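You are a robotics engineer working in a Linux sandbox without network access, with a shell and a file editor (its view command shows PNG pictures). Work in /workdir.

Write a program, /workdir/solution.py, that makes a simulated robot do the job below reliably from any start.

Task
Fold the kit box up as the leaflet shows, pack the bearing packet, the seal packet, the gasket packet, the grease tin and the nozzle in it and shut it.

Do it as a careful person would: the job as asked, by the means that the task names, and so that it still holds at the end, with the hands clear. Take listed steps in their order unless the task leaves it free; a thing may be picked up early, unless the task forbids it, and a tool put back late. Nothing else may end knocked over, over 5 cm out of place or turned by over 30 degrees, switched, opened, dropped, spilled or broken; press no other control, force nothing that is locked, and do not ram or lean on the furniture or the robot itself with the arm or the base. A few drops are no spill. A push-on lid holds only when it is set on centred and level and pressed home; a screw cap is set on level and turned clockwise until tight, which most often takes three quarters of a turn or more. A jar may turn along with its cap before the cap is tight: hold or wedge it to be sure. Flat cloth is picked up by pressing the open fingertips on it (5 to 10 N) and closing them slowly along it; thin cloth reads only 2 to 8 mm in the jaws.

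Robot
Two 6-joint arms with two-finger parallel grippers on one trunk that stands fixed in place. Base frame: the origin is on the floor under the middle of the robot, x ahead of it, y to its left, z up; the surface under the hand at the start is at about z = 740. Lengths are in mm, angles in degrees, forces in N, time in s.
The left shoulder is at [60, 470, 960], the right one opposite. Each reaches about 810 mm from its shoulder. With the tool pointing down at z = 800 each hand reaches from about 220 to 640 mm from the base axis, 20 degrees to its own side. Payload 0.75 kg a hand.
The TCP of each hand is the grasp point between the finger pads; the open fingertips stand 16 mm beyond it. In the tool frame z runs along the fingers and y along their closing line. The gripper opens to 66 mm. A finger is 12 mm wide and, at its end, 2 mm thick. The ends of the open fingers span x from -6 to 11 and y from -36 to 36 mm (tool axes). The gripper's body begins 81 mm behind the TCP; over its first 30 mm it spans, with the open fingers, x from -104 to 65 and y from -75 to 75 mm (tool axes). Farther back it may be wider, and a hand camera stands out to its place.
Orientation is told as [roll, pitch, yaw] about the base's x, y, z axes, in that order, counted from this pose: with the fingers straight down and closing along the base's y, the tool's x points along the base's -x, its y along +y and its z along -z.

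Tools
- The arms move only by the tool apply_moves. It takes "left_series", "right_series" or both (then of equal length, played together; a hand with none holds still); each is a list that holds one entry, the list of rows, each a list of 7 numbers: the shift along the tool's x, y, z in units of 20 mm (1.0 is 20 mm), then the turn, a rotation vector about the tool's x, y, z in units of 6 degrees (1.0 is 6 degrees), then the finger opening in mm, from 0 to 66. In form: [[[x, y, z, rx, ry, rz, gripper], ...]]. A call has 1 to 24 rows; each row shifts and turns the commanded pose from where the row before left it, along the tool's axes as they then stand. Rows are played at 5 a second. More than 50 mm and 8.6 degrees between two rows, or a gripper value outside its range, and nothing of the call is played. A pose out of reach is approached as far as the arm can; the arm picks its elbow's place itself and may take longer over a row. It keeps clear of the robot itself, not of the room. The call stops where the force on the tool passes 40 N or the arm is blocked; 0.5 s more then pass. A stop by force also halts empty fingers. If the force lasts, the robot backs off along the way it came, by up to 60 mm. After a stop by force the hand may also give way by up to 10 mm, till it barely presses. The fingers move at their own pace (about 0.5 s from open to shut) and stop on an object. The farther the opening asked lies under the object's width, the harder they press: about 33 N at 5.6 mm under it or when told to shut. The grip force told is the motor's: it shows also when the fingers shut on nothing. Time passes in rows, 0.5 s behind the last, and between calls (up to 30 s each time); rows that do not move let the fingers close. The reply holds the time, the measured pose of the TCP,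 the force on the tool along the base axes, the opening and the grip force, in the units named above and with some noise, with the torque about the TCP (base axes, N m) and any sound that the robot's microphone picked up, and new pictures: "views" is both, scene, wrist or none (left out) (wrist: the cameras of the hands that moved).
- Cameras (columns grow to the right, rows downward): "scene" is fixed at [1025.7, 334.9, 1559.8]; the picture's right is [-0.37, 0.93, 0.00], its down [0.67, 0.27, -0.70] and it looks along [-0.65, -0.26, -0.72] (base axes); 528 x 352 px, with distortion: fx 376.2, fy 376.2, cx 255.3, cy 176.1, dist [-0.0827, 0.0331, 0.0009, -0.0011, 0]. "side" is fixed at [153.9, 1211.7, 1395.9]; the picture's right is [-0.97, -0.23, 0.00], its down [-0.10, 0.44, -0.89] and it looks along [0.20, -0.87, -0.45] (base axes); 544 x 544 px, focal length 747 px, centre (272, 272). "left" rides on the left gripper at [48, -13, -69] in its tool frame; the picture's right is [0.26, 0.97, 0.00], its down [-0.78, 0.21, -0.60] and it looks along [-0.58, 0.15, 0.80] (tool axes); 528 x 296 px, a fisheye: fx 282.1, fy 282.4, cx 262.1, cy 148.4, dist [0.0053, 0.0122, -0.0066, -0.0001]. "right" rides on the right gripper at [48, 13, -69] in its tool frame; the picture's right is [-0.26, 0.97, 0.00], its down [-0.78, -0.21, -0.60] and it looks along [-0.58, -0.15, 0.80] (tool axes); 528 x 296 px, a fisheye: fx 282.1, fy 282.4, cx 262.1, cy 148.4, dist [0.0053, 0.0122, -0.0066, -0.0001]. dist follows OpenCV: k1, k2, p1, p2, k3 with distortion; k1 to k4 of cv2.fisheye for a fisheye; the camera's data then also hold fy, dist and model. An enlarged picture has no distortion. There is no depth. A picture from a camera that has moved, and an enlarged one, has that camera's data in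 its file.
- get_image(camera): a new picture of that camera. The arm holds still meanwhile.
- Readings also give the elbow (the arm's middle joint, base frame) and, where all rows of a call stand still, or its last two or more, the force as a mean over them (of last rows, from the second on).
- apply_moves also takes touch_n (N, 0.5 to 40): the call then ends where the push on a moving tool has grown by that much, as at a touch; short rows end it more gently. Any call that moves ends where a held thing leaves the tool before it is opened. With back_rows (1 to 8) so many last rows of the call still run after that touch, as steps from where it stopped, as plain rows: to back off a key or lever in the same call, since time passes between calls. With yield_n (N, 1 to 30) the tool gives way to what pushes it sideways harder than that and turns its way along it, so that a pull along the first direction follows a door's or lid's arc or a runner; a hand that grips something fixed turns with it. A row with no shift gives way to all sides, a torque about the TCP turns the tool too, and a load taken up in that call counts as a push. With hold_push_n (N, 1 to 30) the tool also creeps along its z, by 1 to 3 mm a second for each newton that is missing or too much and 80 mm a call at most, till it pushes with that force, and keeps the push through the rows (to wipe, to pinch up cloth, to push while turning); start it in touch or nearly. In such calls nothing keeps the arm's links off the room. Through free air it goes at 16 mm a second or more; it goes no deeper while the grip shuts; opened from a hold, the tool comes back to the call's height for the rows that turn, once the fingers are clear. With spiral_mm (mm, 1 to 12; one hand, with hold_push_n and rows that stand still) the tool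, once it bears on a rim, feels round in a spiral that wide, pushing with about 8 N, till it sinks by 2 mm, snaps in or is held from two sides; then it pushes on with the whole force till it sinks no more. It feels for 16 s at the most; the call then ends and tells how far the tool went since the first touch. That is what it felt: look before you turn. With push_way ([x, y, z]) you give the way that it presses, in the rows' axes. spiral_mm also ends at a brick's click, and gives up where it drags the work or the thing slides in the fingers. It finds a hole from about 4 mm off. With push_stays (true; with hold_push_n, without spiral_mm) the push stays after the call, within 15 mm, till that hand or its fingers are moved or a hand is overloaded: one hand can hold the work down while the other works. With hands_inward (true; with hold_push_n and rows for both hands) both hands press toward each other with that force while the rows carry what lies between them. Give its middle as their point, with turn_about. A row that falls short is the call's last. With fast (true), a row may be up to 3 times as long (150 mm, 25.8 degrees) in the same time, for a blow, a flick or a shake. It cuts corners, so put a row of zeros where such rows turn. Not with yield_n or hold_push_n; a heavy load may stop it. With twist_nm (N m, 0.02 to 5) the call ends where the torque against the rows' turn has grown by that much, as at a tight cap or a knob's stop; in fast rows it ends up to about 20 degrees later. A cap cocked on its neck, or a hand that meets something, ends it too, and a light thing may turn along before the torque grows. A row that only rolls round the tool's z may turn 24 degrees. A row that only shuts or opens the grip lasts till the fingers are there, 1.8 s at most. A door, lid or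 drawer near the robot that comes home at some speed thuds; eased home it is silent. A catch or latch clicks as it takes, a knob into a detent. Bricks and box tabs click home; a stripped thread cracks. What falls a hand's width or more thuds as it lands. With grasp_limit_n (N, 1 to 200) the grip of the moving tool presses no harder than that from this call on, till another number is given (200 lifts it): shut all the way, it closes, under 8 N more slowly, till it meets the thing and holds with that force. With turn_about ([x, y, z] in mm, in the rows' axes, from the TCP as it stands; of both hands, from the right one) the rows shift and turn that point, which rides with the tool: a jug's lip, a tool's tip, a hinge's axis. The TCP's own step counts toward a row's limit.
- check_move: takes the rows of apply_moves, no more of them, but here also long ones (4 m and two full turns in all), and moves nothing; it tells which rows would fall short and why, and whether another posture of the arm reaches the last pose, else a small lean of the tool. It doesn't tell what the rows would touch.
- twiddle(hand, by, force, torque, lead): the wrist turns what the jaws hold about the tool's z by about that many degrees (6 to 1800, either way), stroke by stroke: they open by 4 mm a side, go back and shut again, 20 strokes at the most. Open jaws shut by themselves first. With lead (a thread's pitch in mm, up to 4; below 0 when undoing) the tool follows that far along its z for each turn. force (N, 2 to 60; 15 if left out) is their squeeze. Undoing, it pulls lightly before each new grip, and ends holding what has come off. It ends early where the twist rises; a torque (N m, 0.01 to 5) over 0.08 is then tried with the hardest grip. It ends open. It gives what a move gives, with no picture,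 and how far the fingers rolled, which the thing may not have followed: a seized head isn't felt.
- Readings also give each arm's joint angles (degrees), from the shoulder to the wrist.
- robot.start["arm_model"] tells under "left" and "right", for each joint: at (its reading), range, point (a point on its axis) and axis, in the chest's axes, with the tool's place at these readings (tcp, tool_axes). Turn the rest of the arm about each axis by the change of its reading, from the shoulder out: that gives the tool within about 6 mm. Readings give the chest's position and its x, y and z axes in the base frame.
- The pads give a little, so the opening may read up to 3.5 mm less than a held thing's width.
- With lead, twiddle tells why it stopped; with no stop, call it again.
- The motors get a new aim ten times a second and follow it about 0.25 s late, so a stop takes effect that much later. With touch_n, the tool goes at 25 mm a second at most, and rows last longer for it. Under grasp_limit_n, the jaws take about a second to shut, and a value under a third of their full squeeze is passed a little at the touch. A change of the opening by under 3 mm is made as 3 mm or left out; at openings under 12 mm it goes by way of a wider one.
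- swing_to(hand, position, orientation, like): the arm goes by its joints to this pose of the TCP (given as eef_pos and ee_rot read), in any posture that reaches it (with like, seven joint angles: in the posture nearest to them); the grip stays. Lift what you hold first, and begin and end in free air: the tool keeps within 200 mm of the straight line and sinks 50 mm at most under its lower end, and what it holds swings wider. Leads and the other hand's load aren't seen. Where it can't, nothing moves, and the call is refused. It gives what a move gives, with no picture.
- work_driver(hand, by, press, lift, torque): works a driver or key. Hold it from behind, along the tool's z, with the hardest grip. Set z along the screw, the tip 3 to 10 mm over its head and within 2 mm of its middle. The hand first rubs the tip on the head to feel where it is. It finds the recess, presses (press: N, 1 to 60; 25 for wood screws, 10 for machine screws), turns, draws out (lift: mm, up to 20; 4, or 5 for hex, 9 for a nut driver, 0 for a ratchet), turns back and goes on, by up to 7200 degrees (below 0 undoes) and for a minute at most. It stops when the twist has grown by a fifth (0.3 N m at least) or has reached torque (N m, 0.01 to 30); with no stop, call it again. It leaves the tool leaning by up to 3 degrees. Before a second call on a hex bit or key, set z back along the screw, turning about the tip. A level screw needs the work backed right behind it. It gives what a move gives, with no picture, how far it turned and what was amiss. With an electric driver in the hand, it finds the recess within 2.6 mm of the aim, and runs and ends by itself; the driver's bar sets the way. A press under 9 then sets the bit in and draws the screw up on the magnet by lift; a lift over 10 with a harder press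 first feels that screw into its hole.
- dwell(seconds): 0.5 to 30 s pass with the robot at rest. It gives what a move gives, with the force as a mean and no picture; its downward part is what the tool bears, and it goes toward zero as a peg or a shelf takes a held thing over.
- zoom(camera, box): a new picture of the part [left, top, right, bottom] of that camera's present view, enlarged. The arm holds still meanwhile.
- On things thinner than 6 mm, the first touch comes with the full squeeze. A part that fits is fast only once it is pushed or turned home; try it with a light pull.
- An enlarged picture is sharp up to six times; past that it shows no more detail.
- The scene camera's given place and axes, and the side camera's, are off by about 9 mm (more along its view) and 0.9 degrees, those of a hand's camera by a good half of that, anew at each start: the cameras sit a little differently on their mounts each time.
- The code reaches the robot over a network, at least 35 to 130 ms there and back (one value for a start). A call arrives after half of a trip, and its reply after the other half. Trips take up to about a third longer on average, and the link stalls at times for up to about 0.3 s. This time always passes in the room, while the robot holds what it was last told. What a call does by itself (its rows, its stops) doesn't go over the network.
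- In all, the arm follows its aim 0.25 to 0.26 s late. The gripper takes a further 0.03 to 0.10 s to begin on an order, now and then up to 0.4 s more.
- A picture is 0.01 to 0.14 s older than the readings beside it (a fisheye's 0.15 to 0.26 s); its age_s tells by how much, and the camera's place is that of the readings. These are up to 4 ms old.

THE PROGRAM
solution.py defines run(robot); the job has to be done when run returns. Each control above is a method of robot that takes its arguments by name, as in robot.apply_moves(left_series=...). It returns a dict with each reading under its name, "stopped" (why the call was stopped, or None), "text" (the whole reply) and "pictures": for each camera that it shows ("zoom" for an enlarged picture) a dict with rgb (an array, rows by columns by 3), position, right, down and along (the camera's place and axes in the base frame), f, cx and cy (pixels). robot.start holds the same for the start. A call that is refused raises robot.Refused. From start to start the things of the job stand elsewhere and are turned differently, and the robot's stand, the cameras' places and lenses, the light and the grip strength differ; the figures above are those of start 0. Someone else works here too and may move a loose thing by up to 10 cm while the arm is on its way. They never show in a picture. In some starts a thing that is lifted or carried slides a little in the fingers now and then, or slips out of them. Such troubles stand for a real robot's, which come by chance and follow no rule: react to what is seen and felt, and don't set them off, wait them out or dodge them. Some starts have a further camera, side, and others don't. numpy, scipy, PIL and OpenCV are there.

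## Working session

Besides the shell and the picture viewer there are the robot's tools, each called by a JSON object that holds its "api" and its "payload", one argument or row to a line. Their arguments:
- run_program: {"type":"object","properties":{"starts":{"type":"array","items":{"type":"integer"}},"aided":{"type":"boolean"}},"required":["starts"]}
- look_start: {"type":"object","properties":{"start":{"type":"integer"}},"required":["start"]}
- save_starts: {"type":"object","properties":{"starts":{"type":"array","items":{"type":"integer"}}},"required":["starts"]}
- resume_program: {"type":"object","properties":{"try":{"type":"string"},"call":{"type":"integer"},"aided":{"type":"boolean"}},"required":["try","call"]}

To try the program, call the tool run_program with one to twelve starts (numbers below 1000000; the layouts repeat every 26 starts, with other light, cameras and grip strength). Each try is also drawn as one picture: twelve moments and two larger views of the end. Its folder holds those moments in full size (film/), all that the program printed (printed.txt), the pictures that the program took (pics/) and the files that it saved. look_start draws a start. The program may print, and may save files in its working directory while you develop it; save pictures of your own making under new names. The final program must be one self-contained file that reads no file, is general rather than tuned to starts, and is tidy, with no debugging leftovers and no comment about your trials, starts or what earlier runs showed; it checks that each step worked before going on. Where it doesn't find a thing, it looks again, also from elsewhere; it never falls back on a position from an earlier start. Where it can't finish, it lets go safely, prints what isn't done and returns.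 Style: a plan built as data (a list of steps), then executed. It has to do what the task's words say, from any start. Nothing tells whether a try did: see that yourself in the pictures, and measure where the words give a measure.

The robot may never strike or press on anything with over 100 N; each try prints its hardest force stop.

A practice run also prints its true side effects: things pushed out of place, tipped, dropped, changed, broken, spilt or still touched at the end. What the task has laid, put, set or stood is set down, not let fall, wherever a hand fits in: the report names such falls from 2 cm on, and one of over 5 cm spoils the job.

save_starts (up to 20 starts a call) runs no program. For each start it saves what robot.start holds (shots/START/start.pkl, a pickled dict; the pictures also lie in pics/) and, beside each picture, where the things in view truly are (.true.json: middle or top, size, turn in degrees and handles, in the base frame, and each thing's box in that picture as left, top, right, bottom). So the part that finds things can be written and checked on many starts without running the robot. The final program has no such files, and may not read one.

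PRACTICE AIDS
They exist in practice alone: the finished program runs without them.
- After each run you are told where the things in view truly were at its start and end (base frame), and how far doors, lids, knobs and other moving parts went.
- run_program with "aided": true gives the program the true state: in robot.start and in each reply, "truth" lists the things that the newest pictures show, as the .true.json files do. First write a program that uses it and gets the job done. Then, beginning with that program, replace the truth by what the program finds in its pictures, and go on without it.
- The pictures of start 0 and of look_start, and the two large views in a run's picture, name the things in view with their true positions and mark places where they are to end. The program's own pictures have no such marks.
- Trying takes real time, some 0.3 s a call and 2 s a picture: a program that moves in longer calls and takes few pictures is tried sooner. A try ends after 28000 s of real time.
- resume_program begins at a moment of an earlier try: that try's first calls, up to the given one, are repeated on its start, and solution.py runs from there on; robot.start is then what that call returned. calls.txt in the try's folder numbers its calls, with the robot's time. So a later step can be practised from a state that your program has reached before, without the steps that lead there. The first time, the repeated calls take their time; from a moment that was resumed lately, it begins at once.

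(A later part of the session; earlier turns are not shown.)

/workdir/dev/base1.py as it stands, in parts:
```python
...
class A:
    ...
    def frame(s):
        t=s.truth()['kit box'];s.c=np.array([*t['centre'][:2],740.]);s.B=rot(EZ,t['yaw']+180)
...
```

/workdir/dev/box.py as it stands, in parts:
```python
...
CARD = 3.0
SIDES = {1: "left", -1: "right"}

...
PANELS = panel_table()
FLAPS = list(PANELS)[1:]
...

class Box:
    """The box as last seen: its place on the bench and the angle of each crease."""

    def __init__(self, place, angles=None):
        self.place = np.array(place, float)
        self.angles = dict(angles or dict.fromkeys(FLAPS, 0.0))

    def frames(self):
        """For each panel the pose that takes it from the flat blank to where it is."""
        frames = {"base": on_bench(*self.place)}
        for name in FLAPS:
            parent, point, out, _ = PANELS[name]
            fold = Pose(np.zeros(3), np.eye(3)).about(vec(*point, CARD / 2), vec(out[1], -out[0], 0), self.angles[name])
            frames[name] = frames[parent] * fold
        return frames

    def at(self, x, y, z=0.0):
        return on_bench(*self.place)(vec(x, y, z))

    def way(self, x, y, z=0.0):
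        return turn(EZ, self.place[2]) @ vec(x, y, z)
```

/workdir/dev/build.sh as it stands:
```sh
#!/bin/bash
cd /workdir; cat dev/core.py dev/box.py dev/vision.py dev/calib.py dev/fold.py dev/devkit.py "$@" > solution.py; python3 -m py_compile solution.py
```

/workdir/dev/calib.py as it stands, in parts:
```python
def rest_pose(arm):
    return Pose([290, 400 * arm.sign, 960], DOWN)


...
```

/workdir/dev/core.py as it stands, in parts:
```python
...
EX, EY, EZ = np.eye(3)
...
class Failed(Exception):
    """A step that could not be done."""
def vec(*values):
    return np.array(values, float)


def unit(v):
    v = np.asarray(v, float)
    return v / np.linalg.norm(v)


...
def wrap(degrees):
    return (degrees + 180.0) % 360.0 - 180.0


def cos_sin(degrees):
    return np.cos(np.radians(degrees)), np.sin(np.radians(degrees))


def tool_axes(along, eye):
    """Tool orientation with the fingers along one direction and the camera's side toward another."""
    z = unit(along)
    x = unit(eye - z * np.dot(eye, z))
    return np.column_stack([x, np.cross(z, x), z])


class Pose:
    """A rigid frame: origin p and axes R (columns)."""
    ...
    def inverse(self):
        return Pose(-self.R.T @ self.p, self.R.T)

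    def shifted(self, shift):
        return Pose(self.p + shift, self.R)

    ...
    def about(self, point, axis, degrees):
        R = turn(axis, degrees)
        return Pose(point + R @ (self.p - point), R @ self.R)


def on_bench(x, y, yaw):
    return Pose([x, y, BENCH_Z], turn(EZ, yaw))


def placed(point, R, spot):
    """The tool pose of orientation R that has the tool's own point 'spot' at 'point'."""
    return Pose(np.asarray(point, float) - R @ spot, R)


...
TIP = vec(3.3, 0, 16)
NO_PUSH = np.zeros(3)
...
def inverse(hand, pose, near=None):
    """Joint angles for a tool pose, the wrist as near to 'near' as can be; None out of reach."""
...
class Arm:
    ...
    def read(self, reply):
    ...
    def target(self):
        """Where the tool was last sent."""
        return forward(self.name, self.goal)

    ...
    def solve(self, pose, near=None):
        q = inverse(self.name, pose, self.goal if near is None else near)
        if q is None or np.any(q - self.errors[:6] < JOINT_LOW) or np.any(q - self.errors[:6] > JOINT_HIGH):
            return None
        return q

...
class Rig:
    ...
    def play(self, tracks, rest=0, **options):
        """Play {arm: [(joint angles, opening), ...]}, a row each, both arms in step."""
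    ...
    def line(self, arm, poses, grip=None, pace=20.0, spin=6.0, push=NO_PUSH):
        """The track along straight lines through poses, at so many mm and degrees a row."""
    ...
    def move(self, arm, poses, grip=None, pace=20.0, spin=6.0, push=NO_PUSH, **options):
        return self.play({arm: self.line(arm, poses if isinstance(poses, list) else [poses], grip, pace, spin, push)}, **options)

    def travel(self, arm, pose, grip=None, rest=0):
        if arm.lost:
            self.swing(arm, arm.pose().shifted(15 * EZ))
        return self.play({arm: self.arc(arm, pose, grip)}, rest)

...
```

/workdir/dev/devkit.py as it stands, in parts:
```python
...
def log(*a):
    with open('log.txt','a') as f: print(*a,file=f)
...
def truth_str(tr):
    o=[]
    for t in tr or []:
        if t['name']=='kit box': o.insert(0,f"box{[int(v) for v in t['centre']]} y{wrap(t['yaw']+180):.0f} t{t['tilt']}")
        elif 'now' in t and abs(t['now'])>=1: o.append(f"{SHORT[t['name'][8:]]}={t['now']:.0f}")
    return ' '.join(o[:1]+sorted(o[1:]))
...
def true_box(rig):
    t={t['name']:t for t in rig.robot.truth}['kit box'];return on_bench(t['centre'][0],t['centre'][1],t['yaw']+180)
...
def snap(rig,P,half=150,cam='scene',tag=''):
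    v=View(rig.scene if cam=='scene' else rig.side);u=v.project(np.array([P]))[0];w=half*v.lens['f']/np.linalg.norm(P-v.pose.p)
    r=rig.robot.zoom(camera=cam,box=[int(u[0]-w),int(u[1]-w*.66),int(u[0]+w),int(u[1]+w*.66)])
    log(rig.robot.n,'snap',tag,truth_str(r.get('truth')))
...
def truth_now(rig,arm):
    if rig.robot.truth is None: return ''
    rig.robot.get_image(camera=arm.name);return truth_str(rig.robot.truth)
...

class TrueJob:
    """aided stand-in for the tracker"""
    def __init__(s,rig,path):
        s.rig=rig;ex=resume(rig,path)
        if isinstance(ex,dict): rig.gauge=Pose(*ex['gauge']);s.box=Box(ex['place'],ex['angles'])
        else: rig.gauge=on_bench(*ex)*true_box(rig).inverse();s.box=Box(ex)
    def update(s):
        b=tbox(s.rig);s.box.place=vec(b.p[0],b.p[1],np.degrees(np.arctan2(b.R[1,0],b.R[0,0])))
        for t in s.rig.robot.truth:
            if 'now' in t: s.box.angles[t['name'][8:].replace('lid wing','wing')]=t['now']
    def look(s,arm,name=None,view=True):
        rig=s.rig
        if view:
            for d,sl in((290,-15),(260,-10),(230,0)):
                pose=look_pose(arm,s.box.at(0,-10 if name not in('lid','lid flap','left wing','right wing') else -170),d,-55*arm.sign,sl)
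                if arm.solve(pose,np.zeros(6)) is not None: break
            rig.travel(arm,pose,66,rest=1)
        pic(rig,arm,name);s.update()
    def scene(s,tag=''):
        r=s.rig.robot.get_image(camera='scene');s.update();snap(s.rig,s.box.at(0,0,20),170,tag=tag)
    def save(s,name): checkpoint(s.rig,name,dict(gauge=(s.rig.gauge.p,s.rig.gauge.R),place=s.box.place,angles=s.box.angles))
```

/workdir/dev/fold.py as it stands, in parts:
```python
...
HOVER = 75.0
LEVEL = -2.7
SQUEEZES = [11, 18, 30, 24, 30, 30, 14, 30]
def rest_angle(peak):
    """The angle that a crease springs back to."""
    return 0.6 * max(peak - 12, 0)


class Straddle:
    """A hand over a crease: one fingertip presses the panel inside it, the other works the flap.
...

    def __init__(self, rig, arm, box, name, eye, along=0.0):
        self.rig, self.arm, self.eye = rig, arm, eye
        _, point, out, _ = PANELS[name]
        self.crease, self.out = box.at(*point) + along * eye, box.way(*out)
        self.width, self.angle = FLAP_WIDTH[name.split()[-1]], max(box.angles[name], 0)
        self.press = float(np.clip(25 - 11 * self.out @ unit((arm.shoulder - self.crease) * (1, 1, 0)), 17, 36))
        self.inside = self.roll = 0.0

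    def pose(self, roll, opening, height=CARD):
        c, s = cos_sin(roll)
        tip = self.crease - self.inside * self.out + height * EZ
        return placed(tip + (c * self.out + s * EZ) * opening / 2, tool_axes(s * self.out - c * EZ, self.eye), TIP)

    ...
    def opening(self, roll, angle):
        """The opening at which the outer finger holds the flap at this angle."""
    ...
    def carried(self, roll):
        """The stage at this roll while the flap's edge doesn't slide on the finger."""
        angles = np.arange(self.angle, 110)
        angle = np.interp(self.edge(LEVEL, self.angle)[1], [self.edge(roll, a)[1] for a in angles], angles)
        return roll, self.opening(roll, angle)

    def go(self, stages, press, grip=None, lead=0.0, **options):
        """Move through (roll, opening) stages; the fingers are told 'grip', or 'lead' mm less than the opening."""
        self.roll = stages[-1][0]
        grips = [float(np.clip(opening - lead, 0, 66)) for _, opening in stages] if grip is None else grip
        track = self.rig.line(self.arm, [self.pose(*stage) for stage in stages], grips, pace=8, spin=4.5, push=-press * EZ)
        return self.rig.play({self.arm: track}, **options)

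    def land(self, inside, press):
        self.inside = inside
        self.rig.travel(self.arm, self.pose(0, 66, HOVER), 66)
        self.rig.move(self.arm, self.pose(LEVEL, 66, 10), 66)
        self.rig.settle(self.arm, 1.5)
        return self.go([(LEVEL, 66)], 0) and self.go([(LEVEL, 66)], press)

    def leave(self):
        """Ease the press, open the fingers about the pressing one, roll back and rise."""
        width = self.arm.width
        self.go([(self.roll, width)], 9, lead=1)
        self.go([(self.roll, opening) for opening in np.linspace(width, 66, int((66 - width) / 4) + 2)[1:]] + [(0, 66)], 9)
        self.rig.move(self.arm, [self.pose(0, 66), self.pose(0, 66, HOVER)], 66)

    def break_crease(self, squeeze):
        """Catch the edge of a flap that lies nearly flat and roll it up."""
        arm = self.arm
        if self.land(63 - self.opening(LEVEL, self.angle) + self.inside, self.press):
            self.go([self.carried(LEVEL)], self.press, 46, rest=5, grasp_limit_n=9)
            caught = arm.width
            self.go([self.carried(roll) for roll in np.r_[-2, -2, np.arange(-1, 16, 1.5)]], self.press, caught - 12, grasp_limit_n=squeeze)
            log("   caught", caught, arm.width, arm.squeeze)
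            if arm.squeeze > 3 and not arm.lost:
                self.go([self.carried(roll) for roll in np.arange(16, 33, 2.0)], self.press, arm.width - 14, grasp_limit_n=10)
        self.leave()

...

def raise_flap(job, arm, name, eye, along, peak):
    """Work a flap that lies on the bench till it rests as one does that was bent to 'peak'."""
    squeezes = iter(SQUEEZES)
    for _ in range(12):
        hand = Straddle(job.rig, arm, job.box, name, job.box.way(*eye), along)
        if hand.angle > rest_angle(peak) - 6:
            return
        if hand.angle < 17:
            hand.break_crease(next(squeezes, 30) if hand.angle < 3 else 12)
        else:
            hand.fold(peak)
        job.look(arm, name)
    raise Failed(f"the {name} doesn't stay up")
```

```bash
cd /workdir && cat dev/vision.py && ls runs/032_start0 runs/032_start0/pics | head -60; ls start0/pics
```

```text
# ---------------------------------------------------------------- cameras

class View:
    """A picture with its camera's lens and pose."""

    def __init__(self, picture, pose=None):
        self.rgb = picture["rgb"]
        self.lens = {key: picture.get(key) for key in ("f", "fy", "cx", "cy", "dist", "model")}
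        self.pose = pose or Pose(picture["position"], np.column_stack([picture[k] for k in ("right", "down", "along")]))

    def project(self, points, pose=None):
        pose, lens = pose or self.pose, self.lens
        x, y, z = np.moveaxis((points - pose.p) @ pose.R, -1, 0)
        k = lens["dist"]
        if lens["model"] == "fisheye":
            radius = np.hypot(x, y) + 1e-9
            angle = np.minimum(np.arctan2(radius, z), 1.6)
            scale = angle * (1 + k[0] * angle**2 + k[1] * angle**4 + k[2] * angle**6 + k[3] * angle**8) / radius
            x, y = x * scale, y * scale
        else:
            x, y = x / np.maximum(z, 1), y / np.maximum(z, 1)
            if k is not None:
                r2 = np.minimum(x * x + y * y, 2)
                scale = 1 + k[0] * r2 + k[1] * r2**2 + k[4] * r2**3
                x, y = (x * scale + 2 * k[2] * x * y + k[3] * (r2 + 2 * x * x),
                        y * scale + k[2] * (r2 + 2 * y * y) + 2 * k[3] * x * y)
        return np.stack([lens["cx"] + lens["f"] * x, lens["cy"] + (lens["fy"] or lens["f"]) * y], -1)


def sample(image, pixels, outside=None):
    """The image's values at an array of pixels."""
    grid = np.clip(pixels, -1e4, 1e4).astype("f4").reshape(len(pixels), -1, 2)
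    border = {"borderMode": cv2.BORDER_REPLICATE} if outside is None else {"borderValue": (outside,) * 3}
    return cv2.remap(image, grid, None, cv2.INTER_LINEAR, **border).reshape(pixels.shape[:-1] + image.shape[2:])


def peaks(response, offsets, reach):
    """For each row of edge responses the offset and the height of its best peak, near ones preferred."""
    k = np.clip(np.argmax(response * np.exp(-0.5 * (offsets / reach) ** 2), 1), 1, len(offsets) - 2)
    before, at, after = (response[np.arange(len(k)), k + d] for d in (-1, 0, 1))
    shift = np.clip(0.5 * (before - after) / np.minimum(before - 2 * at + after, -1e-6), -1, 1)
    return offsets[k] + shift * (offsets[1] - offsets[0]), at * (before > 0) * (after > 0)


def normals(view, points, ahead, pose):
    """Pixels of edge points, and the unit normals there (to the right of the way ahead)."""
    pixels = view.project(points, pose)
    way = view.project(ahead, pose) - pixels
    way /= np.linalg.norm(way, axis=1, keepdims=True) + 1e-9
    return pixels, np.column_stack([-way[:, 1], way[:, 0]])


def refine(error, start, prior, weights, scale, steps):
    """Robust Gauss-Newton from 'start' with the prior information 'prior' about zero; gives the data's information too."""
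    x = start
    for _ in range(3):
        miss = error(x)
        slopes = np.column_stack([(error(x + e) - miss) / e.sum() for e in np.diag(steps)])
        weight = weights / (1 + (miss / scale) ** 2) / scale**2
        information = slopes.T @ (slopes * weight[:, None])
        x = x - np.linalg.solve(information + prior, slopes.T @ (weight * miss) + prior @ x)
    return x, information, error(x)


def finger_edges(width):
    """Points along the fingertips' outline in the tool frame, and points a little farther along it."""
    points, ahead = [], []
    for s in (-1, 1):
        y = s * (width / 2 - 0.15)
        for a, b, count in (((14.1, y + s * 15.25, -14), (8.15, y + s * 2, 16), 14), ((8.15, y, 16), (-1.6, y, 16), 5),
                            ((-1.6, y, 16), (-16.2, y + s * 4.1, -24), 12)):
            way = vec(*b) - a
            points += [a + way * share for share in np.linspace(0.12, 0.88, count)]
            ahead += [p + 0.01 * s * way for p in points[-count:]]
    return np.array(points), np.array(ahead)


def fit_fingers(view, mount, width):
    """The camera's offset from 'mount' that lays the fingertips' outline on the picture, with its information."""
    points, ahead = finger_edges(width)
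    light = cv2.GaussianBlur(view.rgb.max(2).astype("f4"), (0, 0), 0.8)
    soft = cv2.GaussianBlur(np.minimum(light, 130), (0, 0), 2.5)
    tries = [np.r_[mount.R @ (a, b, c), 0, 0, 0] for a in np.arange(-12, 13, 2.0) for b in np.arange(-12, 13, 2.0)
             for c in np.arange(-28, 29, 4.0)]

    def contrast(x):
        pixels, normal = normals(view, points, ahead, mount.nudged(x))
        return np.mean(sample(soft, pixels + 3 * normal) - sample(soft, pixels - 3 * normal))

    x = max(tries, key=contrast)
    prior = np.diag(vec(15, 15, 15, 0.6, 0.6, 0.6) ** -2)
    for reach in (12, 6, 3, 3):
        pixels, normal = normals(view, points, ahead, mount.nudged(x))
        offsets = np.arange(-reach, reach + 0.1, 0.5)
        profile = sample(light, pixels[:, None] + offsets[:, None] * normal[:, None])
        shift, height = peaks(ndimage.gaussian_filter1d(profile, 2, axis=1, order=1), offsets, reach)
        found = pixels + shift[:, None] * normal
        x, information, miss = refine(lambda y: np.sum((view.project(points, mount.nudged(y)) - found) * normal, 1),
                                      x, prior, height > 4, reach / 4, [0.05] * 6)
    return x, information, np.mean((np.abs(miss) < 1) & (height > 4))


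# ---------------------------------------------------------------- the flat blank

OUTLINE = [[(0, 180), (30, 180), (32, 183), (63, 183), (65, 180), (80.7, 180), (83, 135.3), (83, 128.5), (87.7, 128.5)],
           [(89.6, 128.5), (89.6, 137.7), (121.5, 137.7), (131.5, 118), (131.5, 78.5), (133.2, 78.5), (133.2, -78.7), (131.5, -78.7),
            (131.5, -113), (121.5, -132.7), (89.6, -132.7)],
           [(90, -137), (100.5, -146.5), (111, -160), (121, -178), (121, -260.6), (82.3, -275.3), (82.3, -282.6),
            (77, -282.6), (65.7, -321.5), (0, -321.5)]]
CUTS = [[(87.7, 128.5), (87.7, 84)], [(89.6, 84), (89.6, 128.5)], [(89.6, -132.7), (89.6, -84)], [(86.5, -84), (86.5, -129)],
        [(29.2, 72.5), (65.8, 72.5), (65.8, 77.2), (29.2, 77.2), (29.2, 72.5)]]


def blank_edges(lines):
    points, ahead = [], []
    for line in lines:
        for a, b in zip(line, line[1:]):
            way = vec(*b, 3) - vec(*a, 3)
            count = int(np.linalg.norm(way) / 4)
            for share in (np.arange(count) + 0.5) / max(count, 1):
                p = vec(*a, 3) + way * share
                points += [p, p * (-1, 1, 1)]
                ahead += [p - 0.5 * unit(way), (p + 0.5 * unit(way)) * (-1, 1, 1)]
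    return np.array(points), np.array(ahead)


def dark_mask(rgb):
    dark = (cv2.GaussianBlur(rgb.max(2), (0, 0), 1) < 55).astype("u1")
    return cv2.dilate(cv2.morphologyEx(dark, cv2.MORPH_OPEN, np.ones((7, 7), "u1")), np.ones((9, 9), "u1"))


def fit_blank(view, camera, doubt):
    """The camera's pose in the flat blank's frame, starting from 'camera', with its information and the edge points found."""
    brown = cv2.GaussianBlur(view.rgb[..., 0].astype("f4") - view.rgb[..., 2], (0, 0), 0.7)
    brown /= np.percentile(brown, 92)
    hidden = dark_mask(view.rgb).astype("f4")
    x, prior = np.zeros(6), np.diag(doubt**-2.0)
    for reach, blur in ((50, 3), (35, 3), (20, 2), (12, 1.5), (8, 1), (4, 0.7), (3, 0.7), (3, 0.7)):
        points, ahead = blank_edges(OUTLINE + (CUTS if reach < 10 else []))
        pixels, normal = normals(view, points, ahead, camera.nudged(x))
        offsets = np.arange(-reach, reach + 0.1, 0.5)
        grid = pixels[:, None] + offsets[:, None] * normal[:, None]
        response = -5 * blur * ndimage.gaussian_filter1d(sample(brown, grid), 2 * blur, axis=1, order=1)
        shift, height = peaks(response * (sample(hidden, grid, 1) == 0), offsets, reach)
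        found = pixels + shift[:, None] * normal
        x, information, miss = refine(lambda y: np.sum((view.project(points, camera.nudged(y)) - found) * normal, 1),
                                      x, prior, height > 0.25, reach / 4, [0.05] * 6)
    good = (height > 0.25) & (np.abs(miss) < 1.2)
    return camera.nudged(x), information, good.sum(), good.sum() / max(1, np.sum(sample(hidden, pixels, 1) == 0))


def find_blank(views):
    """The flat blank's place and turn from fixed cameras, and how well its shape fits there."""
    step = 3.0
    xs, ys = np.meshgrid(np.arange(0, 950, step), np.arange(-700, 700, step), indexing="ij")
    votes = 0
    for view in views:
        top = sample(view.rgb, view.project(np.dstack([xs, ys, xs * 0 + BENCH_Z + 2])), 0).astype("f4")
        red, green, blue = np.moveaxis(top, -1, 0)
        votes = votes + 1.0 * ((red > 1.05 * green) & (red > 1.3 * blue) & (red > 70)) - 1.0 * ((green > 1.08 * red) & (green > 60))
    half = np.array(sum(OUTLINE, []), float)
    shape = np.vstack([half, half[::-1] * (-1, 1)]) + (0, 70)
    best = (-1,)
    for yaw in range(-180, 180, 3):
        inside = np.zeros((201, 201), "u1")
        cv2.fillPoly(inside, [np.round((shape @ turn(EZ, yaw)[:2, :2].T)[:, ::-1] / step * 8 + 800).astype("i4")], 1, shift=3)
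        rim = cv2.dilate(inside, np.ones((13, 13), "u1")) - inside
        kernel = inside.astype("f4") - rim
        score = cv2.filter2D(votes.astype("f4"), -1, kernel, borderType=cv2.BORDER_CONSTANT) / np.abs(kernel).sum()
        i, j = np.unravel_index(np.argmax(score), score.shape)
        if score[i, j] > best[0]:
            best = (score[i, j], vec(xs[i, j], ys[i, j], 0) + turn(EZ, yaw) @ vec(0, 70, 0), yaw)
    return vec(best[1][0], best[1][1], best[2]), best[0] / len(views)


# ---------------------------------------------------------------- calibration

ERROR_DOUBT = vec(1.2, 1, 1, 3, 2.5, 4, 10, 10, 10, 0.6, 0.6, 0.6, 0.08, 0.1, 0.15, 0.2, 0.2, 0.3)
ERROR_MEAN = np.r_[np.zeros(12), 0.06, 0.03, 0.1, 0.12, 0.1, 0.35]
LOOK_SLOP = vec(0.8, 0.8, 0.8, 0.2, 0.2, 0.2)


def whitener(information, slop):
    return np.linalg.cholesky(np.linalg.inv(np.linalg.inv(information + 1e-4 * np.eye(len(slop))) + np.diag(slop**2))).T


def solve_errors(arms, place, looks, fingers):
    """Both arms' joint offsets, camera mounts and play, and the blank's place, from all looks at the blank so far."""
    def misses(x):
        errors = dict(zip(arms, x[3:].reshape(2, 18)))
        parts = [(x[:3] - place) / (40, 40, 10)] + [(errors[arm] - ERROR_MEAN) / ERROR_DOUBT for arm in arms]
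        parts += [white @ (errors[arm][6:12] - offset) for arm, offset, white in fingers]
        from_bench = on_bench(*x[:3]).inverse()
        for arm, reading, side, camera, white in looks:
            e = errors[arm]
            parts.append(white @ (from_bench * forward(arm.name, reading + e[:6] - e[12:] * side) * arm.mount(e)).minus(camera))
        return np.concatenate(parts)

    fit = least_squares(misses, np.r_[place, arms[0].errors, arms[1].errors], loss="soft_l1", f_scale=2, max_nfev=8)
    for arm, errors in zip(arms, fit.x[3:].reshape(2, 18)):
        arm.errors = errors
    return fit.x[:3], fit.fun[-6 * len(looks):].reshape(-1, 6)
runs/032_start0:
calls.pkl
calls.txt
ck_sides.pkl
film
film.png
log.txt
pics
printed.txt
shots.pkl
solution.py

runs/032_start0/pics:
057_left.json
057_left.png
074_left.json
074_left.png
083_left.json
083_left.png
089_left.json
089_left.png
100_left.json
100_left.png
106_left.json
106_left.png
120_left.json
120_left.png
137_left.json
137_left.png
151_left.json
151_left.png
167_left.json
167_left.png
184_left.json
184_left.png
201_left.json
201_left.png
211_left.json
211_left.png
216_left.json
216_left.png
226_left.json
226_left.png
231_left.json
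231_left.png
232_scene.json
232_scene.png
233_zoom.json
233_zoom.png
000_left.json
000_left.png
000_right.json
000_right.png
000_scene.json
000_scene.png
000_side.json
000_side.png
```

View /workdir/start0/pics/000_scene.png

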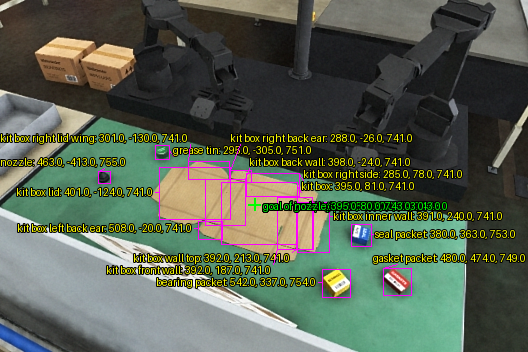

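```bash
cd /workdir
python3 - <<'E'
import re
s=open('dev/box.py').read()
s=s.replace('SIDES = {1: "left", -1: "right"}','SIDES = {1: "far", -1: "near"}')
i=s.index('class Box:')
s=s[:i]+'''class Box:
    """The box as last seen: its place on the bench and the angle of each crease.

    In its own frame x points away from the robot and y to the front wall, whichever way round it lies."""

    def __init__(self, place, angles=None):
        self.place = np.array(place, float)
        self.angles = dict(angles or dict.fromkeys(FLAPS, 0.0))
        self.flip = 1 if abs(wrap(place[2])) < 90 else -1

    def base(self):
        return on_bench(*self.place) * Pose(np.zeros(3), np.diag([self.flip, 1.0, 1.0]))

    def frames(self, changes=None):
        """For each panel the pose that takes it from the flat blank to where it is, or would be with other angles."""
        frames, angles = {"base": self.base()}, {**self.angles, **(changes or {})}
        for name in FLAPS:
            parent, point, out, _ = PANELS[name]
            fold = Pose(np.zeros(3), np.eye(3)).about(vec(*point, CARD / 2), vec(out[1], -out[0], 0), angles[name])
            frames[name] = frames[parent] * fold
        return frames

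    def at(self, x, y, z=0.0):
        return self.base()(vec(x, y, z))

    def way(self, x, y, z=0.0):
        return self.base().R @ vec(x, y, z)
'''
open('dev/box.py','w').write(s)

s=open('dev/devkit.py').read()
s=s.replace("""s.box.angles[t['name'][8:].replace('lid wing','wing')]=t['now']""","""s.box.angles[own_name(t['name'][8:],s.box.flip)]=t['now']""")
s=s.replace("""        else: rig.gauge=on_bench(*ex)*true_box(rig).inverse();s.box=Box(ex)
""","""        else: rig.gauge=on_bench(*ex)*true_box(rig).inverse();s.box=Box(ex)
        s.fore,s.aft=rig.arms[::s.box.flip]
""")
s=s.replace("'left wing','right wing'","'far wing','near wing'")
s=s.replace("class TrueJob:","""def own_name(n,flip):
    a,b=('far','near')[::flip];return n.replace('lid wing','wing').replace('left',a).replace('right',b)
class TrueJob:""")
s=s.replace("""    def scene(s,tag=''):
        r=s.rig.robot.get_image(camera='scene');s.update();snap(s.rig,s.box.at(0,0,20),170,tag=tag)""","""    def scene(s,tag='',y=0,half=170,z=20,cam='scene'):
        snap(s.rig,s.box.at(0,y,z),half,cam=cam,tag=tag);s.update()
    def state(s,tag=''):
        r=s.rig.robot.get_image(camera='scene');s.update();inv=s.box.base().inverse()
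        log(s.rig.robot.n,tag,truth_str(r['truth']),'|',*[f"{a.name[0]} {inv(a.pose()(TIP)).round().astype(int)} e{(inv.R@(a.pose()(TIP)-a.target()(TIP))).round().astype(int)} w{a.width} g{a.squeeze}" for a in (s.fore,s.aft) if a.pose().p[2]<950])""")
open('dev/devkit.py','w').write(s)
E
cat > dev/work.py <<'E'


# ---------------------------------------------------------------- work with both hands

def prop_pose(arm, point, lean=0.0):
    """Shut fingertips on a point, leaning away from the shoulder as far as the reach asks."""
    away = (point - arm.shoulder) * (1, 1, 0)
    c, s = cos_sin(max(lean, (np.linalg.norm(away) - 550) / 3.2))
    return placed(point, tool_axes(s * unit(away) - c * EZ, -away), TIP)


def hold_down(rig, spots, force):
    """Stand shut fingertips on {arm: pose} and press."""
    for arm, pose in spots.items():
        rig.travel(arm, pose.shifted(HOVER * EZ), 0)
    rig.play({arm: rig.line(arm, [pose.shifted(8 * EZ)]) for arm, pose in spots.items()})
    rig.play({arm: rig.line(arm, [pose, pose], pace=4, push=[NO_PUSH, -force * EZ]) for arm, pose in spots.items()})


def lift_off(rig, *arms):
    """Take the press off and rise."""
    rig.play({arm: rig.line(arm, [Pose(np.r_[arm.pose().p[:2], arm.target().p[2]], arm.target().R).shifted(up * EZ)
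                                  for up in (0, 12, HOVER)]) for arm in arms})


def slide_blank(job, goal):
    """Slide the blank along the bench under the fingertips of both hands."""
    rig, start = job.rig, job.box.place
    step = np.r_[goal[:2] - start[:2], wrap(goal[2] - start[2])]
    count = int(max(np.linalg.norm(step[:2]), 4 * abs(step[2])) / 8) + 2
    boxes = [Box(start + step * i / count) for i in range(count + 1)]
    ways = {arm: [prop_pose(arm, box.at(0, y, CARD)) for box in boxes] for arm, y in ((job.fore, 50), (job.aft, -200))}
    hold_down(rig, {arm: way[0] for arm, way in ways.items()}, 9)
    tracks = {}
    for arm, way in ways.items():
        pushes = [3 * unit(b(TIP) - a(TIP) + 1e-6) - 9 * EZ for a, b in zip(way, way[1:])]
        tracks[arm] = rig.line(arm, way[:1], push=pushes[0])[-1:] + [rig.line(arm, [pose], push=push)[-1] for pose, push in zip(way[1:], pushes)]
    rig.play(tracks, rest=1)
    job.state("slid")
    lift_off(rig, *ways)


def pinch_pose(frame, point, inward, eye, depth=16.0):
    """Jaws across a panel, the fingertips 'depth' inside a point of its edge; all given in the flat blank."""
    along = frame.R @ unit(vec(*inward, 0))
    return placed(frame(vec(*point, CARD / 2)) + depth * along, tool_axes(along, frame.R @ vec(*eye, 0)), TIP)


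def lever_far_side(job, tilt=45):
    """Hold the far side flat and tip the blank up by the near side, which breaks the far crease."""
    rig, box, arm = job.rig, job.box, job.fore
    grasp = pinch_pose(box.frames({"near side": max(box.angles["near side"], 75)})["near side"], (-133.2, 35), (1, -0.3), (0, 1), 24)
    rig.travel(arm, grasp.shifted(-50 * grasp.R[:, 2]), 36)
    hold_down(rig, {job.aft: prop_pose(job.aft, box.at(120, -88, CARD), 10)}, 22)
    rig.move(arm, grasp, pace=12)
    rig.move(arm, grasp, 0, rest=2, grasp_limit_n=20)
    job.state("pinched")
    arc = [grasp.about(box.at(86.5, 0, CARD / 2), np.cross(EZ, box.way(1, 0)), a) for a in np.arange(3, tilt + 1, 3)]
    rig.move(arm, arc, rest=1)
    job.state("tilted")
    job.scene(half=250, y=-60)
    rig.move(arm, arc[::-2] + [grasp])
    rig.move(arm, grasp, 36, rest=1)
    rig.move(arm, grasp.shifted(-50 * grasp.R[:, 2]))
    lift_off(rig, job.aft)


def turn_ear(job, arm, name, peak=140):
    """Pinch an ear by its top edge and swing it in about its crease, with its side upright."""
    rig, box = job.rig, job.box
    side, (x, y), (_, out), _ = PANELS[name]
    s = np.sign(x)

    def pose(side_angle, angle, eye):
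        return pinch_pose(box.frames({side: side_angle, name: angle})[name], (s * 131.5, y + out * 31), (-s, 0), (0, eye), 17)

    def strain(eye):
        q = [arm.solve(pose(90, angle, eye), np.zeros(6)) for angle in np.linspace(box.angles[name], peak, 8)]
        return 999 if any(v is None for v in q) or np.abs(np.diff(q, axis=0)).max() > 90 else np.abs(q)[:, 5].max()

    eye = min((1, -1), key=strain)
    lean = max(box.angles[side], 82)
    grasp = pose(lean, box.angles[name], eye)
    rig.travel(arm, grasp.shifted(45 * EZ), 40)
    rig.move(arm, grasp, pace=12)
    rig.move(arm, grasp, 0, rest=2, grasp_limit_n=12)
    job.state("pinched")
    rig.move(arm, [pose(88, angle, eye) for angle in np.linspace(box.angles[name], peak, 20)], spin=8, rest=1)
    job.state("turned")
    rig.move(arm, [pose(85, angle, eye) for angle in np.linspace(peak, rest_angle(peak), 8)], spin=8)
    rig.move(arm, arm.target(), 30, rest=1)
    rig.move(arm, arm.target().shifted(50 * EZ))
E
sed -i 's#dev/fold.py#dev/fold.py dev/work.py#' dev/build.sh
python3 - <<'E'
s=open('/workdir/dev/fold.py').read()
s=s.replace("def __init__(self, rig, arm, box, name, eye, along=0.0):\n        self.rig, self.arm, self.eye = rig, arm, eye","def __init__(self, rig, arm, box, name, eye, along=0.0, slant=0.0):\n        self.rig, self.arm, self.eye, self.slant = rig, arm, eye, slant")
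s=s.replace("""        return placed(tip + (c * self.out + s * EZ) * opening / 2, tool_axes(s * self.out - c * EZ, self.eye), TIP)""","""        axes = tool_axes(s * self.out - c * EZ - np.tan(np.radians(self.slant)) * self.eye, self.eye + 0.0)
        return placed(tip + (c * self.out + s * EZ) * opening / 2, axes, TIP + (4.8 * EX if self.slant else 0))""")
s=s.replace("def raise_flap(job, arm, name, eye, along, peak):","def raise_flap(job, arm, name, eye, along, peak, slant=0.0):").replace("job.box.way(*eye), along)","job.box.way(*eye), along, slant)")
s=s.replace("""        axes = tool_axes(s * self.out - c * EZ - np.tan(np.radians(self.slant)) * self.eye, self.eye + 0.0)
""","""        along = s * self.out - c * EZ
        axes = tool_axes(along - np.tan(np.radians(self.slant)) * self.eye, self.eye)
""")
open('/workdir/dev/fold.py','w').write(s)
E
cat > tmp/e.py <<'E'
def experiment(rig):
    job=TrueJob(rig,'009_start0/ck_cal.pkl');F,A=job.fore,job.aft
    slide_blank(job,vec(400,20,0));job.state('after')
    rig.travel(A,rest_pose(A))
    raise_flap(job,F,'near side',(0,1),40,138)
    job.save('near')
    lever_far_side(job);job.state('levered')
    rig.travel(A,rest_pose(A))
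    raise_flap(job,F,'far side',(0,1),40,138,12)
    job.scene();job.save('sides')
E
dev/build.sh tmp/e.py
python3 - <<'E'
import json,glob,numpy as np
for k in range(26):
    t=json.load(open(f'/workdir/shots/{k}/pics/000_scene.true.json'))
    t=t if isinstance(t,list) else t.get('things',t)
    d={x['name']:x for x in t}
    f=lambda n:[int(v) for v in (d[n].get('centre') or d[n].get('top') or d[n].get('middle'))[:2]] if n in d else None
    print(k,f('kit box'),int((d['kit box']['yaw']+360)%360-180),*[f(n) for n in('bearing packet','seal packet','gasket packet','grease tin','nozzle')],[ (n,f(n)) for n in d if 'leaf' in n][:1])
E
```

```text
0 [395, 81] 2 [542, 337] [380, 363] [480, 474] [295, -305] [463, -413] []
1 [414, 128] 24 [665, 352] [365, 356] [541, 308] [656, -299] [434, -235] []
2 [395, 45] 24 [448, 333] [535, 347] [323, 309] [635, -231] [328, -231] []
3 [424, 19] 2 [369, 285] [592, 396] [522, 373] [415, -393] [500, -419] []
4 [395, 112] -31 [508, 351] [455, 434] [272, 361] [447, -289] [287, -249] []
5 [472, 83] 4 [448, 432] [708, 240] [370, 349] [381, -286] [606, -236] []
6 [417, 29] 2 [303, 379] [483, 292] [298, 456] [280, -314] [444, -349] []
7 [483, 64] -26 [449, 368] [687, 334] [559, 312] [576, -328] [346, -302] []
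8 [424, 88] 8 [319, 383] [433, 351] [527, 358] [358, -279] [441, -342] []
9 [497, -33] 3 [509, 336] [373, 320] [474, 425] [565, -466] [446, -521] []
10 [354, 15] -39 [295, 320] [542, 386] [466, 311] [468, -243] [434, -328] []
11 [427, 133] 16 [450, 354] [593, 314] [666, 351] [291, -223] [391, -281] []
12 [464, 75] -13 [339, 305] [342, 458] [568, 330] [405, -417] [329, -293] []
13 [399, 117] 21 [358, 362] [492, 478] [659, 321] [343, -266] [409, -373] []
14 [458, 108] -29 [498, 407] [609, 315] [393, 468] [378, -279] [496, -278] []
15 [408, 25] 143 [299, 398] [346, 284] [464, 389] [456, -274] [368, -249] []
16 [444, 106] -12 [448, 350] [533, 371] [637, 247] [495, -290] [573, -237] []
17 [476, -178] 173 [448, 353] [646, 195] [737, 253] [371, -440] [446, -493] []
18 [389, 74] -5 [493, 339] [358, 287] [349, 404] [542, -396] [398, -307] []
19 [414, 96] 14 [558, 330] [331, 320] [493, 421] [322, -245] [578, -301] []
20 [389, 91] 10 [332, 443] [441, 527] [515, 318] [500, -297] [331, -239] []
21 [406, 25] -37 [356, 310] [592, 371] [528, 269] [344, -320] [483, -403] []
22 [448, 67] 11 [353, 448] [424, 388] [325, 352] [377, -294] [483, -348] []
23 [425, 76] 3 [579, 450] [313, 428] [511, 373] [365, -310] [512, -375] []
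24 [345, 45] -24 [283, 408] [368, 389] [482, 331] [336, -327] [459, -208] []
25 [468, -27] 12 [588, 370] [657, 276] [475, 310] [488, -467] [305, -510] []
```

{"api": "resume_program", "payload": {
  "try": "009_start0",
  "call": 31,
  "aided": true
}}

```text
start 0: the program ran to its end; ended at 180 s after 69 calls; force stops 0; side effects: kit box is still touched; picture: runs/033_start0/film.png
truly, at the start (base frame, mm): kit box middle [395.0, 81.0, 741.0], turned -178.0 degrees; bearing packet middle [542.0, 337.0, 754.0], turned 144.0 degrees; kit box inside top [395.0, 80.0, 743.0], turned -178.0 degrees; seal packet middle [380.0, 363.0, 753.0], turned 2.0 degrees; gasket packet middle [480.0, 474.0, 749.0], turned 61.0 degrees; grease tin middle [295.0, -305.0, 751.0], turned -36.0 degrees; nozzle middle [463.0, -413.0, 755.0], turned -95.0 degrees; kit box back wall middle [398.0, -24.0, 741.0], turned to -0.0 degrees (shut 90.0, open 0.0); kit box right back ear middle [288.0, -26.0, 741.0], turned to 0.0 degrees (shut 90.0, open 0.0); kit box lid middle [401.0, -124.0, 741.0], turned to 0.0 degrees (shut 90.0, open 0.0); kit box right lid wing middle [301.0, -130.0, 741.0], turned to 0.0 degrees (shut 90.0, open 0.0); kit box inner wall middle [391.0, 240.0, 741.0], turned to 0.0 degrees (shut 90.0, open 0.0); kit box right side middle [285.0, 78.0, 741.0], turned to 0.0 degrees (shut 90.0, open 0.0); kit box wall top middle [392.0, 213.0, 741.0], turned to -0.0 degrees (shut 90.0, open 0.0); kit box left back ear middle [508.0, -20.0, 741.0], turned to 0.0 degrees (shut 90.0, open 0.0); kit box front wall middle [392.0, 187.0, 741.0], turned to -0.0 degrees (shut 90.0, open 0.0)
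truly, at the end (base frame, mm): kit box middle [462.0, 5.0, 742.0], turned 178.0 degrees; bearing packet middle [542.0, 337.0, 754.0], turned 144.0 degrees; kit box inside top [462.0, 3.0, 743.0], turned 178.0 degrees; seal packet middle [380.0, 363.0, 753.0], turned 2.0 degrees; gasket packet middle [480.0, 474.0, 749.0], turned 61.0 degrees; grease tin middle [295.0, -305.0, 751.0], turned -36.0 degrees; nozzle middle [463.0, -413.0, 755.0], turned -95.0 degrees; kit box right side middle [354.0, 9.0, 751.0], turned to 23.3 degrees (shut 90.0, open 0.0); kit box right front ear middle [358.0, 116.0, 751.0], turned to -0.0 degrees (shut 90.0, open 0.0); kit box front wall middle [466.0, 110.0, 742.0], turned to 0.0 degrees (shut 90.0, open 0.0); kit box right back ear middle [351.0, -96.0, 751.0], turned to 0.0 degrees (shut 90.0, open 0.0); kit box wall top middle [467.0, 137.0, 742.0], turned to -0.0 degrees (shut 90.0, open 0.0); kit box inner wall middle [468.0, 163.0, 742.0], turned to -0.0 degrees (shut 90.0, open 0.0); kit box back wall middle [458.0, -100.0, 742.0], turned to -0.0 degrees (shut 90.0, open 0.0); kit box left side middle [573.0, 1.0, 742.0], turned to 0.0 degrees (shut 90.0, open 0.0); kit box left front ear middle [576.0, 108.0, 742.0], turned to -0.0 degrees (shut 90.0, open 0.0)
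truly, parts that move: kit box back wall turns from 90 (shut) to 0 (open) degrees: -0 at the start, -0 to -0 on the way, -0 at the end; kit box right back ear turns from 90 (shut) to 0 (open) degrees: 0 at the start, 0 to 0 on the way, 0 at the end; kit box lid turns from 90 (shut) to 0 (open) degrees: 0 at the start, 0 to 0 on the way, 0 at the end; kit box right lid wing turns from 90 (shut) to 0 (open) degrees: 0 at the start, 0 to 0 on the way, 0 at the end; kit box inner wall turns from 90 (shut) to 0 (open) degrees: 0 at the start, 0 to 0 on the way, -0 at the end; kit box right side turns from 90 (shut) to 0 (open) degrees: 0 at the start, 0 to 58.2 on the way, 23.3 at the end; kit box wall top turns from 90 (shut) to 0 (open) degrees: -0 at the start, -0 to -0 on the way, -0 at the end; kit box left back ear turns from 90 (shut) to 0 (open) degrees: 0 at the start, 0 to 0 on the way, 0 at the end
```

```bash
cd /workdir && cat $(ls -d runs/*|tail -1)/log.txt
```

```text
37 slid box[410, 22, 741] y-1 t0 | l [-3 43  3] e[ 1 -2  0] w0.0 g24.0 r [  -1 -210    3] e[ 0 -5  0] w0.0 g24.4
39 after box[410, 22, 742] y-1 t0 | l [-4 41 76] e[-2 -2 -2] w0.0 g23.7 r [   1 -209   78] e[1 1 0] w0.0 g24.3
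   caught 58.6 45.4 0.1
54 pic near side l box[414, 20, 742] y-1 t0 RS=3
   caught 59.8 58.2 16.5
67 pic near side l box[420, 19, 742] y0 t0 RS=17
   folded 19 116.67917380685694 39.0 17.7 15.6 box[442, 7, 742] y-1 t0 RS=52
81 pic near side l box[439, 14, 742] y-1 t0 RS=24
   folded 22 124.51185637282151 37.4 18.4 16.2 box[463, 1, 741] y-1 t0 RS=58
93 pic near side l box[460, 6, 742] y-2 t0 RS=26
Traceback (most recent call last):
  File "solution.py", line 892, in run
    try: experiment(rig)
         ~~~~~~~~~~^^^^^
  File "solution.py", line 956, in experiment
    raise_flap(job,F,'near side',(0,1),40,138)
    ~~~~~~~~~~^^^^^^^^^^^^^^^^^^^^^^^^^^^^^^^^
  File "solution.py", line 741, in raise_flap
    hand.fold(peak)
    ~~~~~~~~~^^^^^^
  File "solution.py", line 726, in fold
    self.go(stages, min(self.press, 24), lead=2, rest=2, grasp_limit_n=16)
    ~~~~~~~^^^^^^^^^^^^^^^^^^^^^^^^^^^^^^^^^^^^^^^^^^^^^^^^^^^^^^^^^^^^^^^
  File "solution.py", line 690, in go
    track = self.rig.line(self.arm, [self.pose(*stage) for stage in stages], grips, pace=8, spin=4.5, push=-press * EZ)
  File "solution.py", line 274, in line
    raise Failed(f"the {arm.name} hand can't reach {pose.p.round()}")
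<run_path>.Failed: the left hand can't reach [376.  48. 769.]
```

```bash
cd /workdir
python3 - <<'E'
s=open('/workdir/dev/fold.py').read()
i=s.index("    def break_crease(self, squeeze):")
s=s[:i]+'''    def lift(self, squeeze):
        """Catch the edge of a low flap and roll it up as far as the arm reaches."""
        arm = self.arm
        if self.land(63 - self.opening(LEVEL, self.angle) + self.inside, self.press):
            self.go([self.carried(LEVEL)], self.press, 46, rest=5, grasp_limit_n=9)
            caught = arm.width
            self.go([self.carried(roll) for roll in np.r_[-2, -2, np.arange(-1, 16, 1.5)]], self.press, caught - 12, grasp_limit_n=squeeze)
            log("   caught", caught, arm.width, arm.squeeze)
            if arm.squeeze > 3 and not arm.lost:
                stages = [self.carried(roll) for roll in np.arange(16, 53, 2.0)]
                stages = [stage for stage in stages if arm.solve(self.pose(*stage).shifted(-12 * self.out)) is not None]
                self.go(stages, self.press, arm.width - 16, grasp_limit_n=10)
                log("   rolled", stages[-1], arm.width, arm.squeeze, truth_now(self.rig, self.arm))
        self.leave()

    def fold(self, peak):
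        """Close the fingers on a flap that stands clear of the bench till it is bent to 'peak', or as far as the jaws allow."""
        inside = min(34, 62 - self.opening(LEVEL, self.angle) + self.inside)
        peak, press = min(peak, 62 + 3 * inside), min(self.press, 22)
        if self.land(inside, press):
            way = np.linspace((LEVEL, self.angle), (LEVEL, self.angle + 22), 5)
            stages = [(roll, self.opening(roll, angle)) for roll, angle in way]
            self.go(stages, press, lead=2, rest=1, grasp_limit_n=16)
            log("   tried", self.arm.width, round(stages[-1][1], 1), self.arm.squeeze)
            if self.arm.width < stages[-1][1] + 5:
                stages = [(roll, self.opening(roll, angle)) for roll, angle in np.linspace(way[-1], (30, peak), 14)[1:]]
                self.go(stages, press, lead=2, rest=2)
            else:
                self.go([self.carried(roll) for roll in np.arange(0, 45, 2.0)], press, self.arm.width - 10, grasp_limit_n=10)
            log("   folded", round(inside), peak, self.arm.width, round(stages[-1][1], 1), self.arm.squeeze, truth_now(self.rig, self.arm))
        self.leave()


def raise_flap(job, arm, name, eye, along, peak, slant=0.0):
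    """Work a flap that lies on the bench till it rests as one does that was bent to 'peak'."""
    squeezes = iter(SQUEEZES)
    for _ in range(12):
        hand = Straddle(job.rig, arm, job.box, name, job.box.way(*eye), along, slant)
        if hand.angle > rest_angle(peak) - 6:
            return
        if hand.angle < 28:
            hand.lift(next(squeezes, 30) if hand.angle < 3 else 12)
        else:
            hand.fold(peak)
        job.look(arm, name)
    raise Failed(f"the {name} doesn't stay up")
'''
open('/workdir/dev/fold.py','w').write(s)
s=open('/workdir/dev/work.py').read()
s=s.replace('    job.state("slid")\n','')
open('/workdir/dev/work.py','w').write(s)
E
sed -i "s/'near side',(0,1),40,138)/'near side',(0,1),50,138)/" tmp/e.py; dev/build.sh tmp/e.py
```

```text
(no output)
```

{"api": "resume_program", "payload": {
  "try": "009_start0",
  "call": 31,
  "aided": true
}}

```text
start 0: the program ran to its end; ended at 212 s after 80 calls; force stops 0; side effects: none; picture: runs/034_start0/film.png
truly, at the start (base frame, mm): kit box middle [395.0, 81.0, 741.0], turned -178.0 degrees; bearing packet middle [542.0, 337.0, 754.0], turned 144.0 degrees; kit box inside top [395.0, 80.0, 743.0], turned -178.0 degrees; seal packet middle [380.0, 363.0, 753.0], turned 2.0 degrees; gasket packet middle [480.0, 474.0, 749.0], turned 61.0 degrees; grease tin middle [295.0, -305.0, 751.0], turned -36.0 degrees; nozzle middle [463.0, -413.0, 755.0], turned -95.0 degrees; kit box back wall middle [398.0, -24.0, 741.0], turned to -0.0 degrees (shut 90.0, open 0.0); kit box right back ear middle [288.0, -26.0, 741.0], turned to 0.0 degrees (shut 90.0, open 0.0); kit box lid middle [401.0, -124.0, 741.0], turned to 0.0 degrees (shut 90.0,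 open 0.0); kit box right lid wing middle [301.0, -130.0, 741.0], turned to 0.0 degrees (shut 90.0, open 0.0); kit box inner wall middle [391.0, 240.0, 741.0], turned to 0.0 degrees (shut 90.0, open 0.0); kit box right side middle [285.0, 78.0, 741.0], turned to 0.0 degrees (shut 90.0, open 0.0); kit box wall top middle [392.0, 213.0, 741.0], turned to -0.0 degrees (shut 90.0, open 0.0); kit box left back ear middle [508.0, -20.0, 741.0], turned to 0.0 degrees (shut 90.0, open 0.0); kit box front wall middle [392.0, 187.0, 741.0], turned to -0.0 degrees (shut 90.0, open 0.0)
truly, at the end (base frame, mm): kit box middle [450.0, 13.0, 742.0], turned 178.0 degrees; bearing packet middle [542.0, 337.0, 754.0], turned 144.0 degrees; kit box inside top [450.0, 12.0, 743.0], turned 178.0 degrees; seal packet middle [380.0, 363.0, 753.0], turned 2.0 degrees; gasket packet middle [480.0, 474.0, 749.0], turned 61.0 degrees; grease tin middle [295.0, -305.0, 751.0], turned -36.0 degrees; nozzle middle [463.0, -413.0, 755.0], turned -95.0 degrees; kit box right side middle [356.0, 17.0, 764.0], turned to 73.3 degrees (shut 90.0, open 0.0); kit box right front ear middle [360.0, 124.0, 764.0], turned to -0.1 degrees (shut 90.0, open 0.0); kit box front wall middle [453.0, 118.0, 742.0], turned to 0.0 degrees (shut 90.0, open 0.0); kit box wall top middle [454.0, 145.0, 742.0], turned to -0.0 degrees (shut 90.0, open 0.0); kit box right back ear middle [353.0, -88.0, 764.0], turned to 0.1 degrees (shut 90.0, open 0.0); kit box inner wall middle [455.0, 172.0, 742.0], turned to -0.0 degrees (shut 90.0, open 0.0); kit box back wall middle [446.0, -92.0, 742.0], turned to -0.1 degrees (shut 90.0, open 0.0); kit box left side middle [559.0, 9.0, 745.0], turned to 9.5 degrees (shut 90.0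, open 0.0); kit box left front ear middle [563.0, 117.0, 745.0], turned to 0.0 degrees (shut 90.0, open 0.0)
truly, parts that move: kit box back wall turns from 90 (shut) to 0 (open) degrees: -0 at the start, -0.1 to 2.7 on the way, -0.1 at the end; kit box right back ear turns from 90 (shut) to 0 (open) degrees: 0 at the start, -0.2 to 0.1 on the way, 0.1 at the end; kit box lid turns from 90 (shut) to 0 (open) degrees: 0 at the start, 0 to 0.5 on the way, 0.5 at the end; kit box right lid wing turns from 90 (shut) to 0 (open) degrees: 0 at the start, 0 to 0 on the way, 0 at the end; kit box inner wall turns from 90 (shut) to 0 (open) degrees: 0 at the start, 0 to 0 on the way, -0 at the end; kit box right side turns from 90 (shut) to 0 (open) degrees: 0 at the start, 0 to 134.1 on the way, 73.3 at the end; kit box wall top turns from 90 (shut) to 0 (open) degrees: -0 at the start, -0 to -0 on the way, -0 at the end; kit box left back ear turns from 90 (shut) to 0 (open) degrees: 0 at the start, -0.5 to 0 on the way, -0.5 at the end
```

```bash
cd /workdir && cat $(ls -d runs/*|tail -1)/log.txt
```

```text
38 after box[410, 22, 742] y-1 t0 | l [-5 42 76] e[-2 -2 -2] w0.0 g24.1 r [   1 -208   77] e[ 1  1 -1] w0.0 g23.7
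   caught 59.5 57.9 8.9
   rolled (np.float64(44.0), np.float64(55.69307912265693)) 39.0 0.1 box[412, 20, 741] y-1 t0 RS=7
53 pic near side l box[414, 20, 742] y-1 t0 RS=7
   caught 61.1 49.3 4.5
   rolled (np.float64(42.0), np.float64(54.016025827741835)) 43.8 9.6 box[424, 17, 741] y0 t0 RS=51
68 pic near side l box[429, 22, 742] y-1 t0 RS=24
   caught 56.6 52.2 9.7
   rolled (np.float64(38.0), np.float64(47.05047857038212)) 43.2 8.8 box[436, 18, 741] y-1 t0 RS=76
82 pic near side l box[442, 20, 742] y-2 t0 RS=38
   tried 44.5 47.1 0.0
   folded 28 138 18.2 20.3 0.7 box[445, 17, 741] y-2 t0 RS=134
94 pic near side l box[448, 18, 742] y-2 t0 RS=73
CHECKPOINT near call 95
102 pinched box[447, 17, 741] y-2 t0 RS=76 | l [-92  30  22] e[-1  1 -2] w2.2 g20.3 r [120 -85   5] e[-1  2  2] w0.0 g23.5
104 tilted box[470, 17, 802] y-2 t41 BW=3 LS=37 LW=13 RS=80 | l [-50  27 142] e[-4 -2 -1] w1.9 g20.0 r [ 98 -86   6] e[0 2 3] w0.0 g23.4
105 snap  box[470, 17, 803] y-2 t42 BW=3 LS=37 LW=13 RS=79
110 levered box[450, 13, 742] y-2 t0 LS=10 LW=1 RS=73 | l [-108   49   69] e[-1  2 -2] w36.2 g0.1 r [120 -85  75] e[ 1  0 -3] w0.0 g23.7
Traceback (most recent call last):
  File "solution.py", line 900, in run
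    try: experiment(rig)
         ~~~~~~~~~~^^^^^
  File "solution.py", line 968, in experiment
    raise_flap(job,F,'far side',(0,1),40,138,12)
    ~~~~~~~~~~^^^^^^^^^^^^^^^^^^^^^^^^^^^^^^^^^^
  File "solution.py", line 748, in raise_flap
    hand.lift(next(squeezes, 30) if hand.angle < 3 else 12)
    ~~~~~~~~~^^^^^^^^^^^^^^^^^^^^^^^^^^^^^^^^^^^^^^^^^^^^^^
  File "solution.py", line 710, in lift
    if self.land(63 - self.opening(LEVEL, self.angle) + self.inside, self.press):
       ~~~~~~~~~^^^^^^^^^^^^^^^^^^^^^^^^^^^^^^^^^^^^^^^^^^^^^^^^^^^^^^^^^^^^^^^^
  File "solution.py", line 695, in land
    self.rig.travel(self.arm, self.pose(0, 66, HOVER), 66)
    ~~~~~~~~~~~~~~~^^^^^^^^^^^^^^^^^^^^^^^^^^^^^^^^^^^^^^^
  File "solution.py", line 298, in travel
    return self.play({arm: self.arc(arm, pose, grip)}, rest)
                           ~~~~~~~~^^^^^^^^^^^^^^^^^
  File "solution.py", line 283, in arc
    raise Failed(f"the {arm.name} hand can't reach {pose.p.round()}")
<run_path>.Failed: the left hand can't reach [546.  48. 832.]
```

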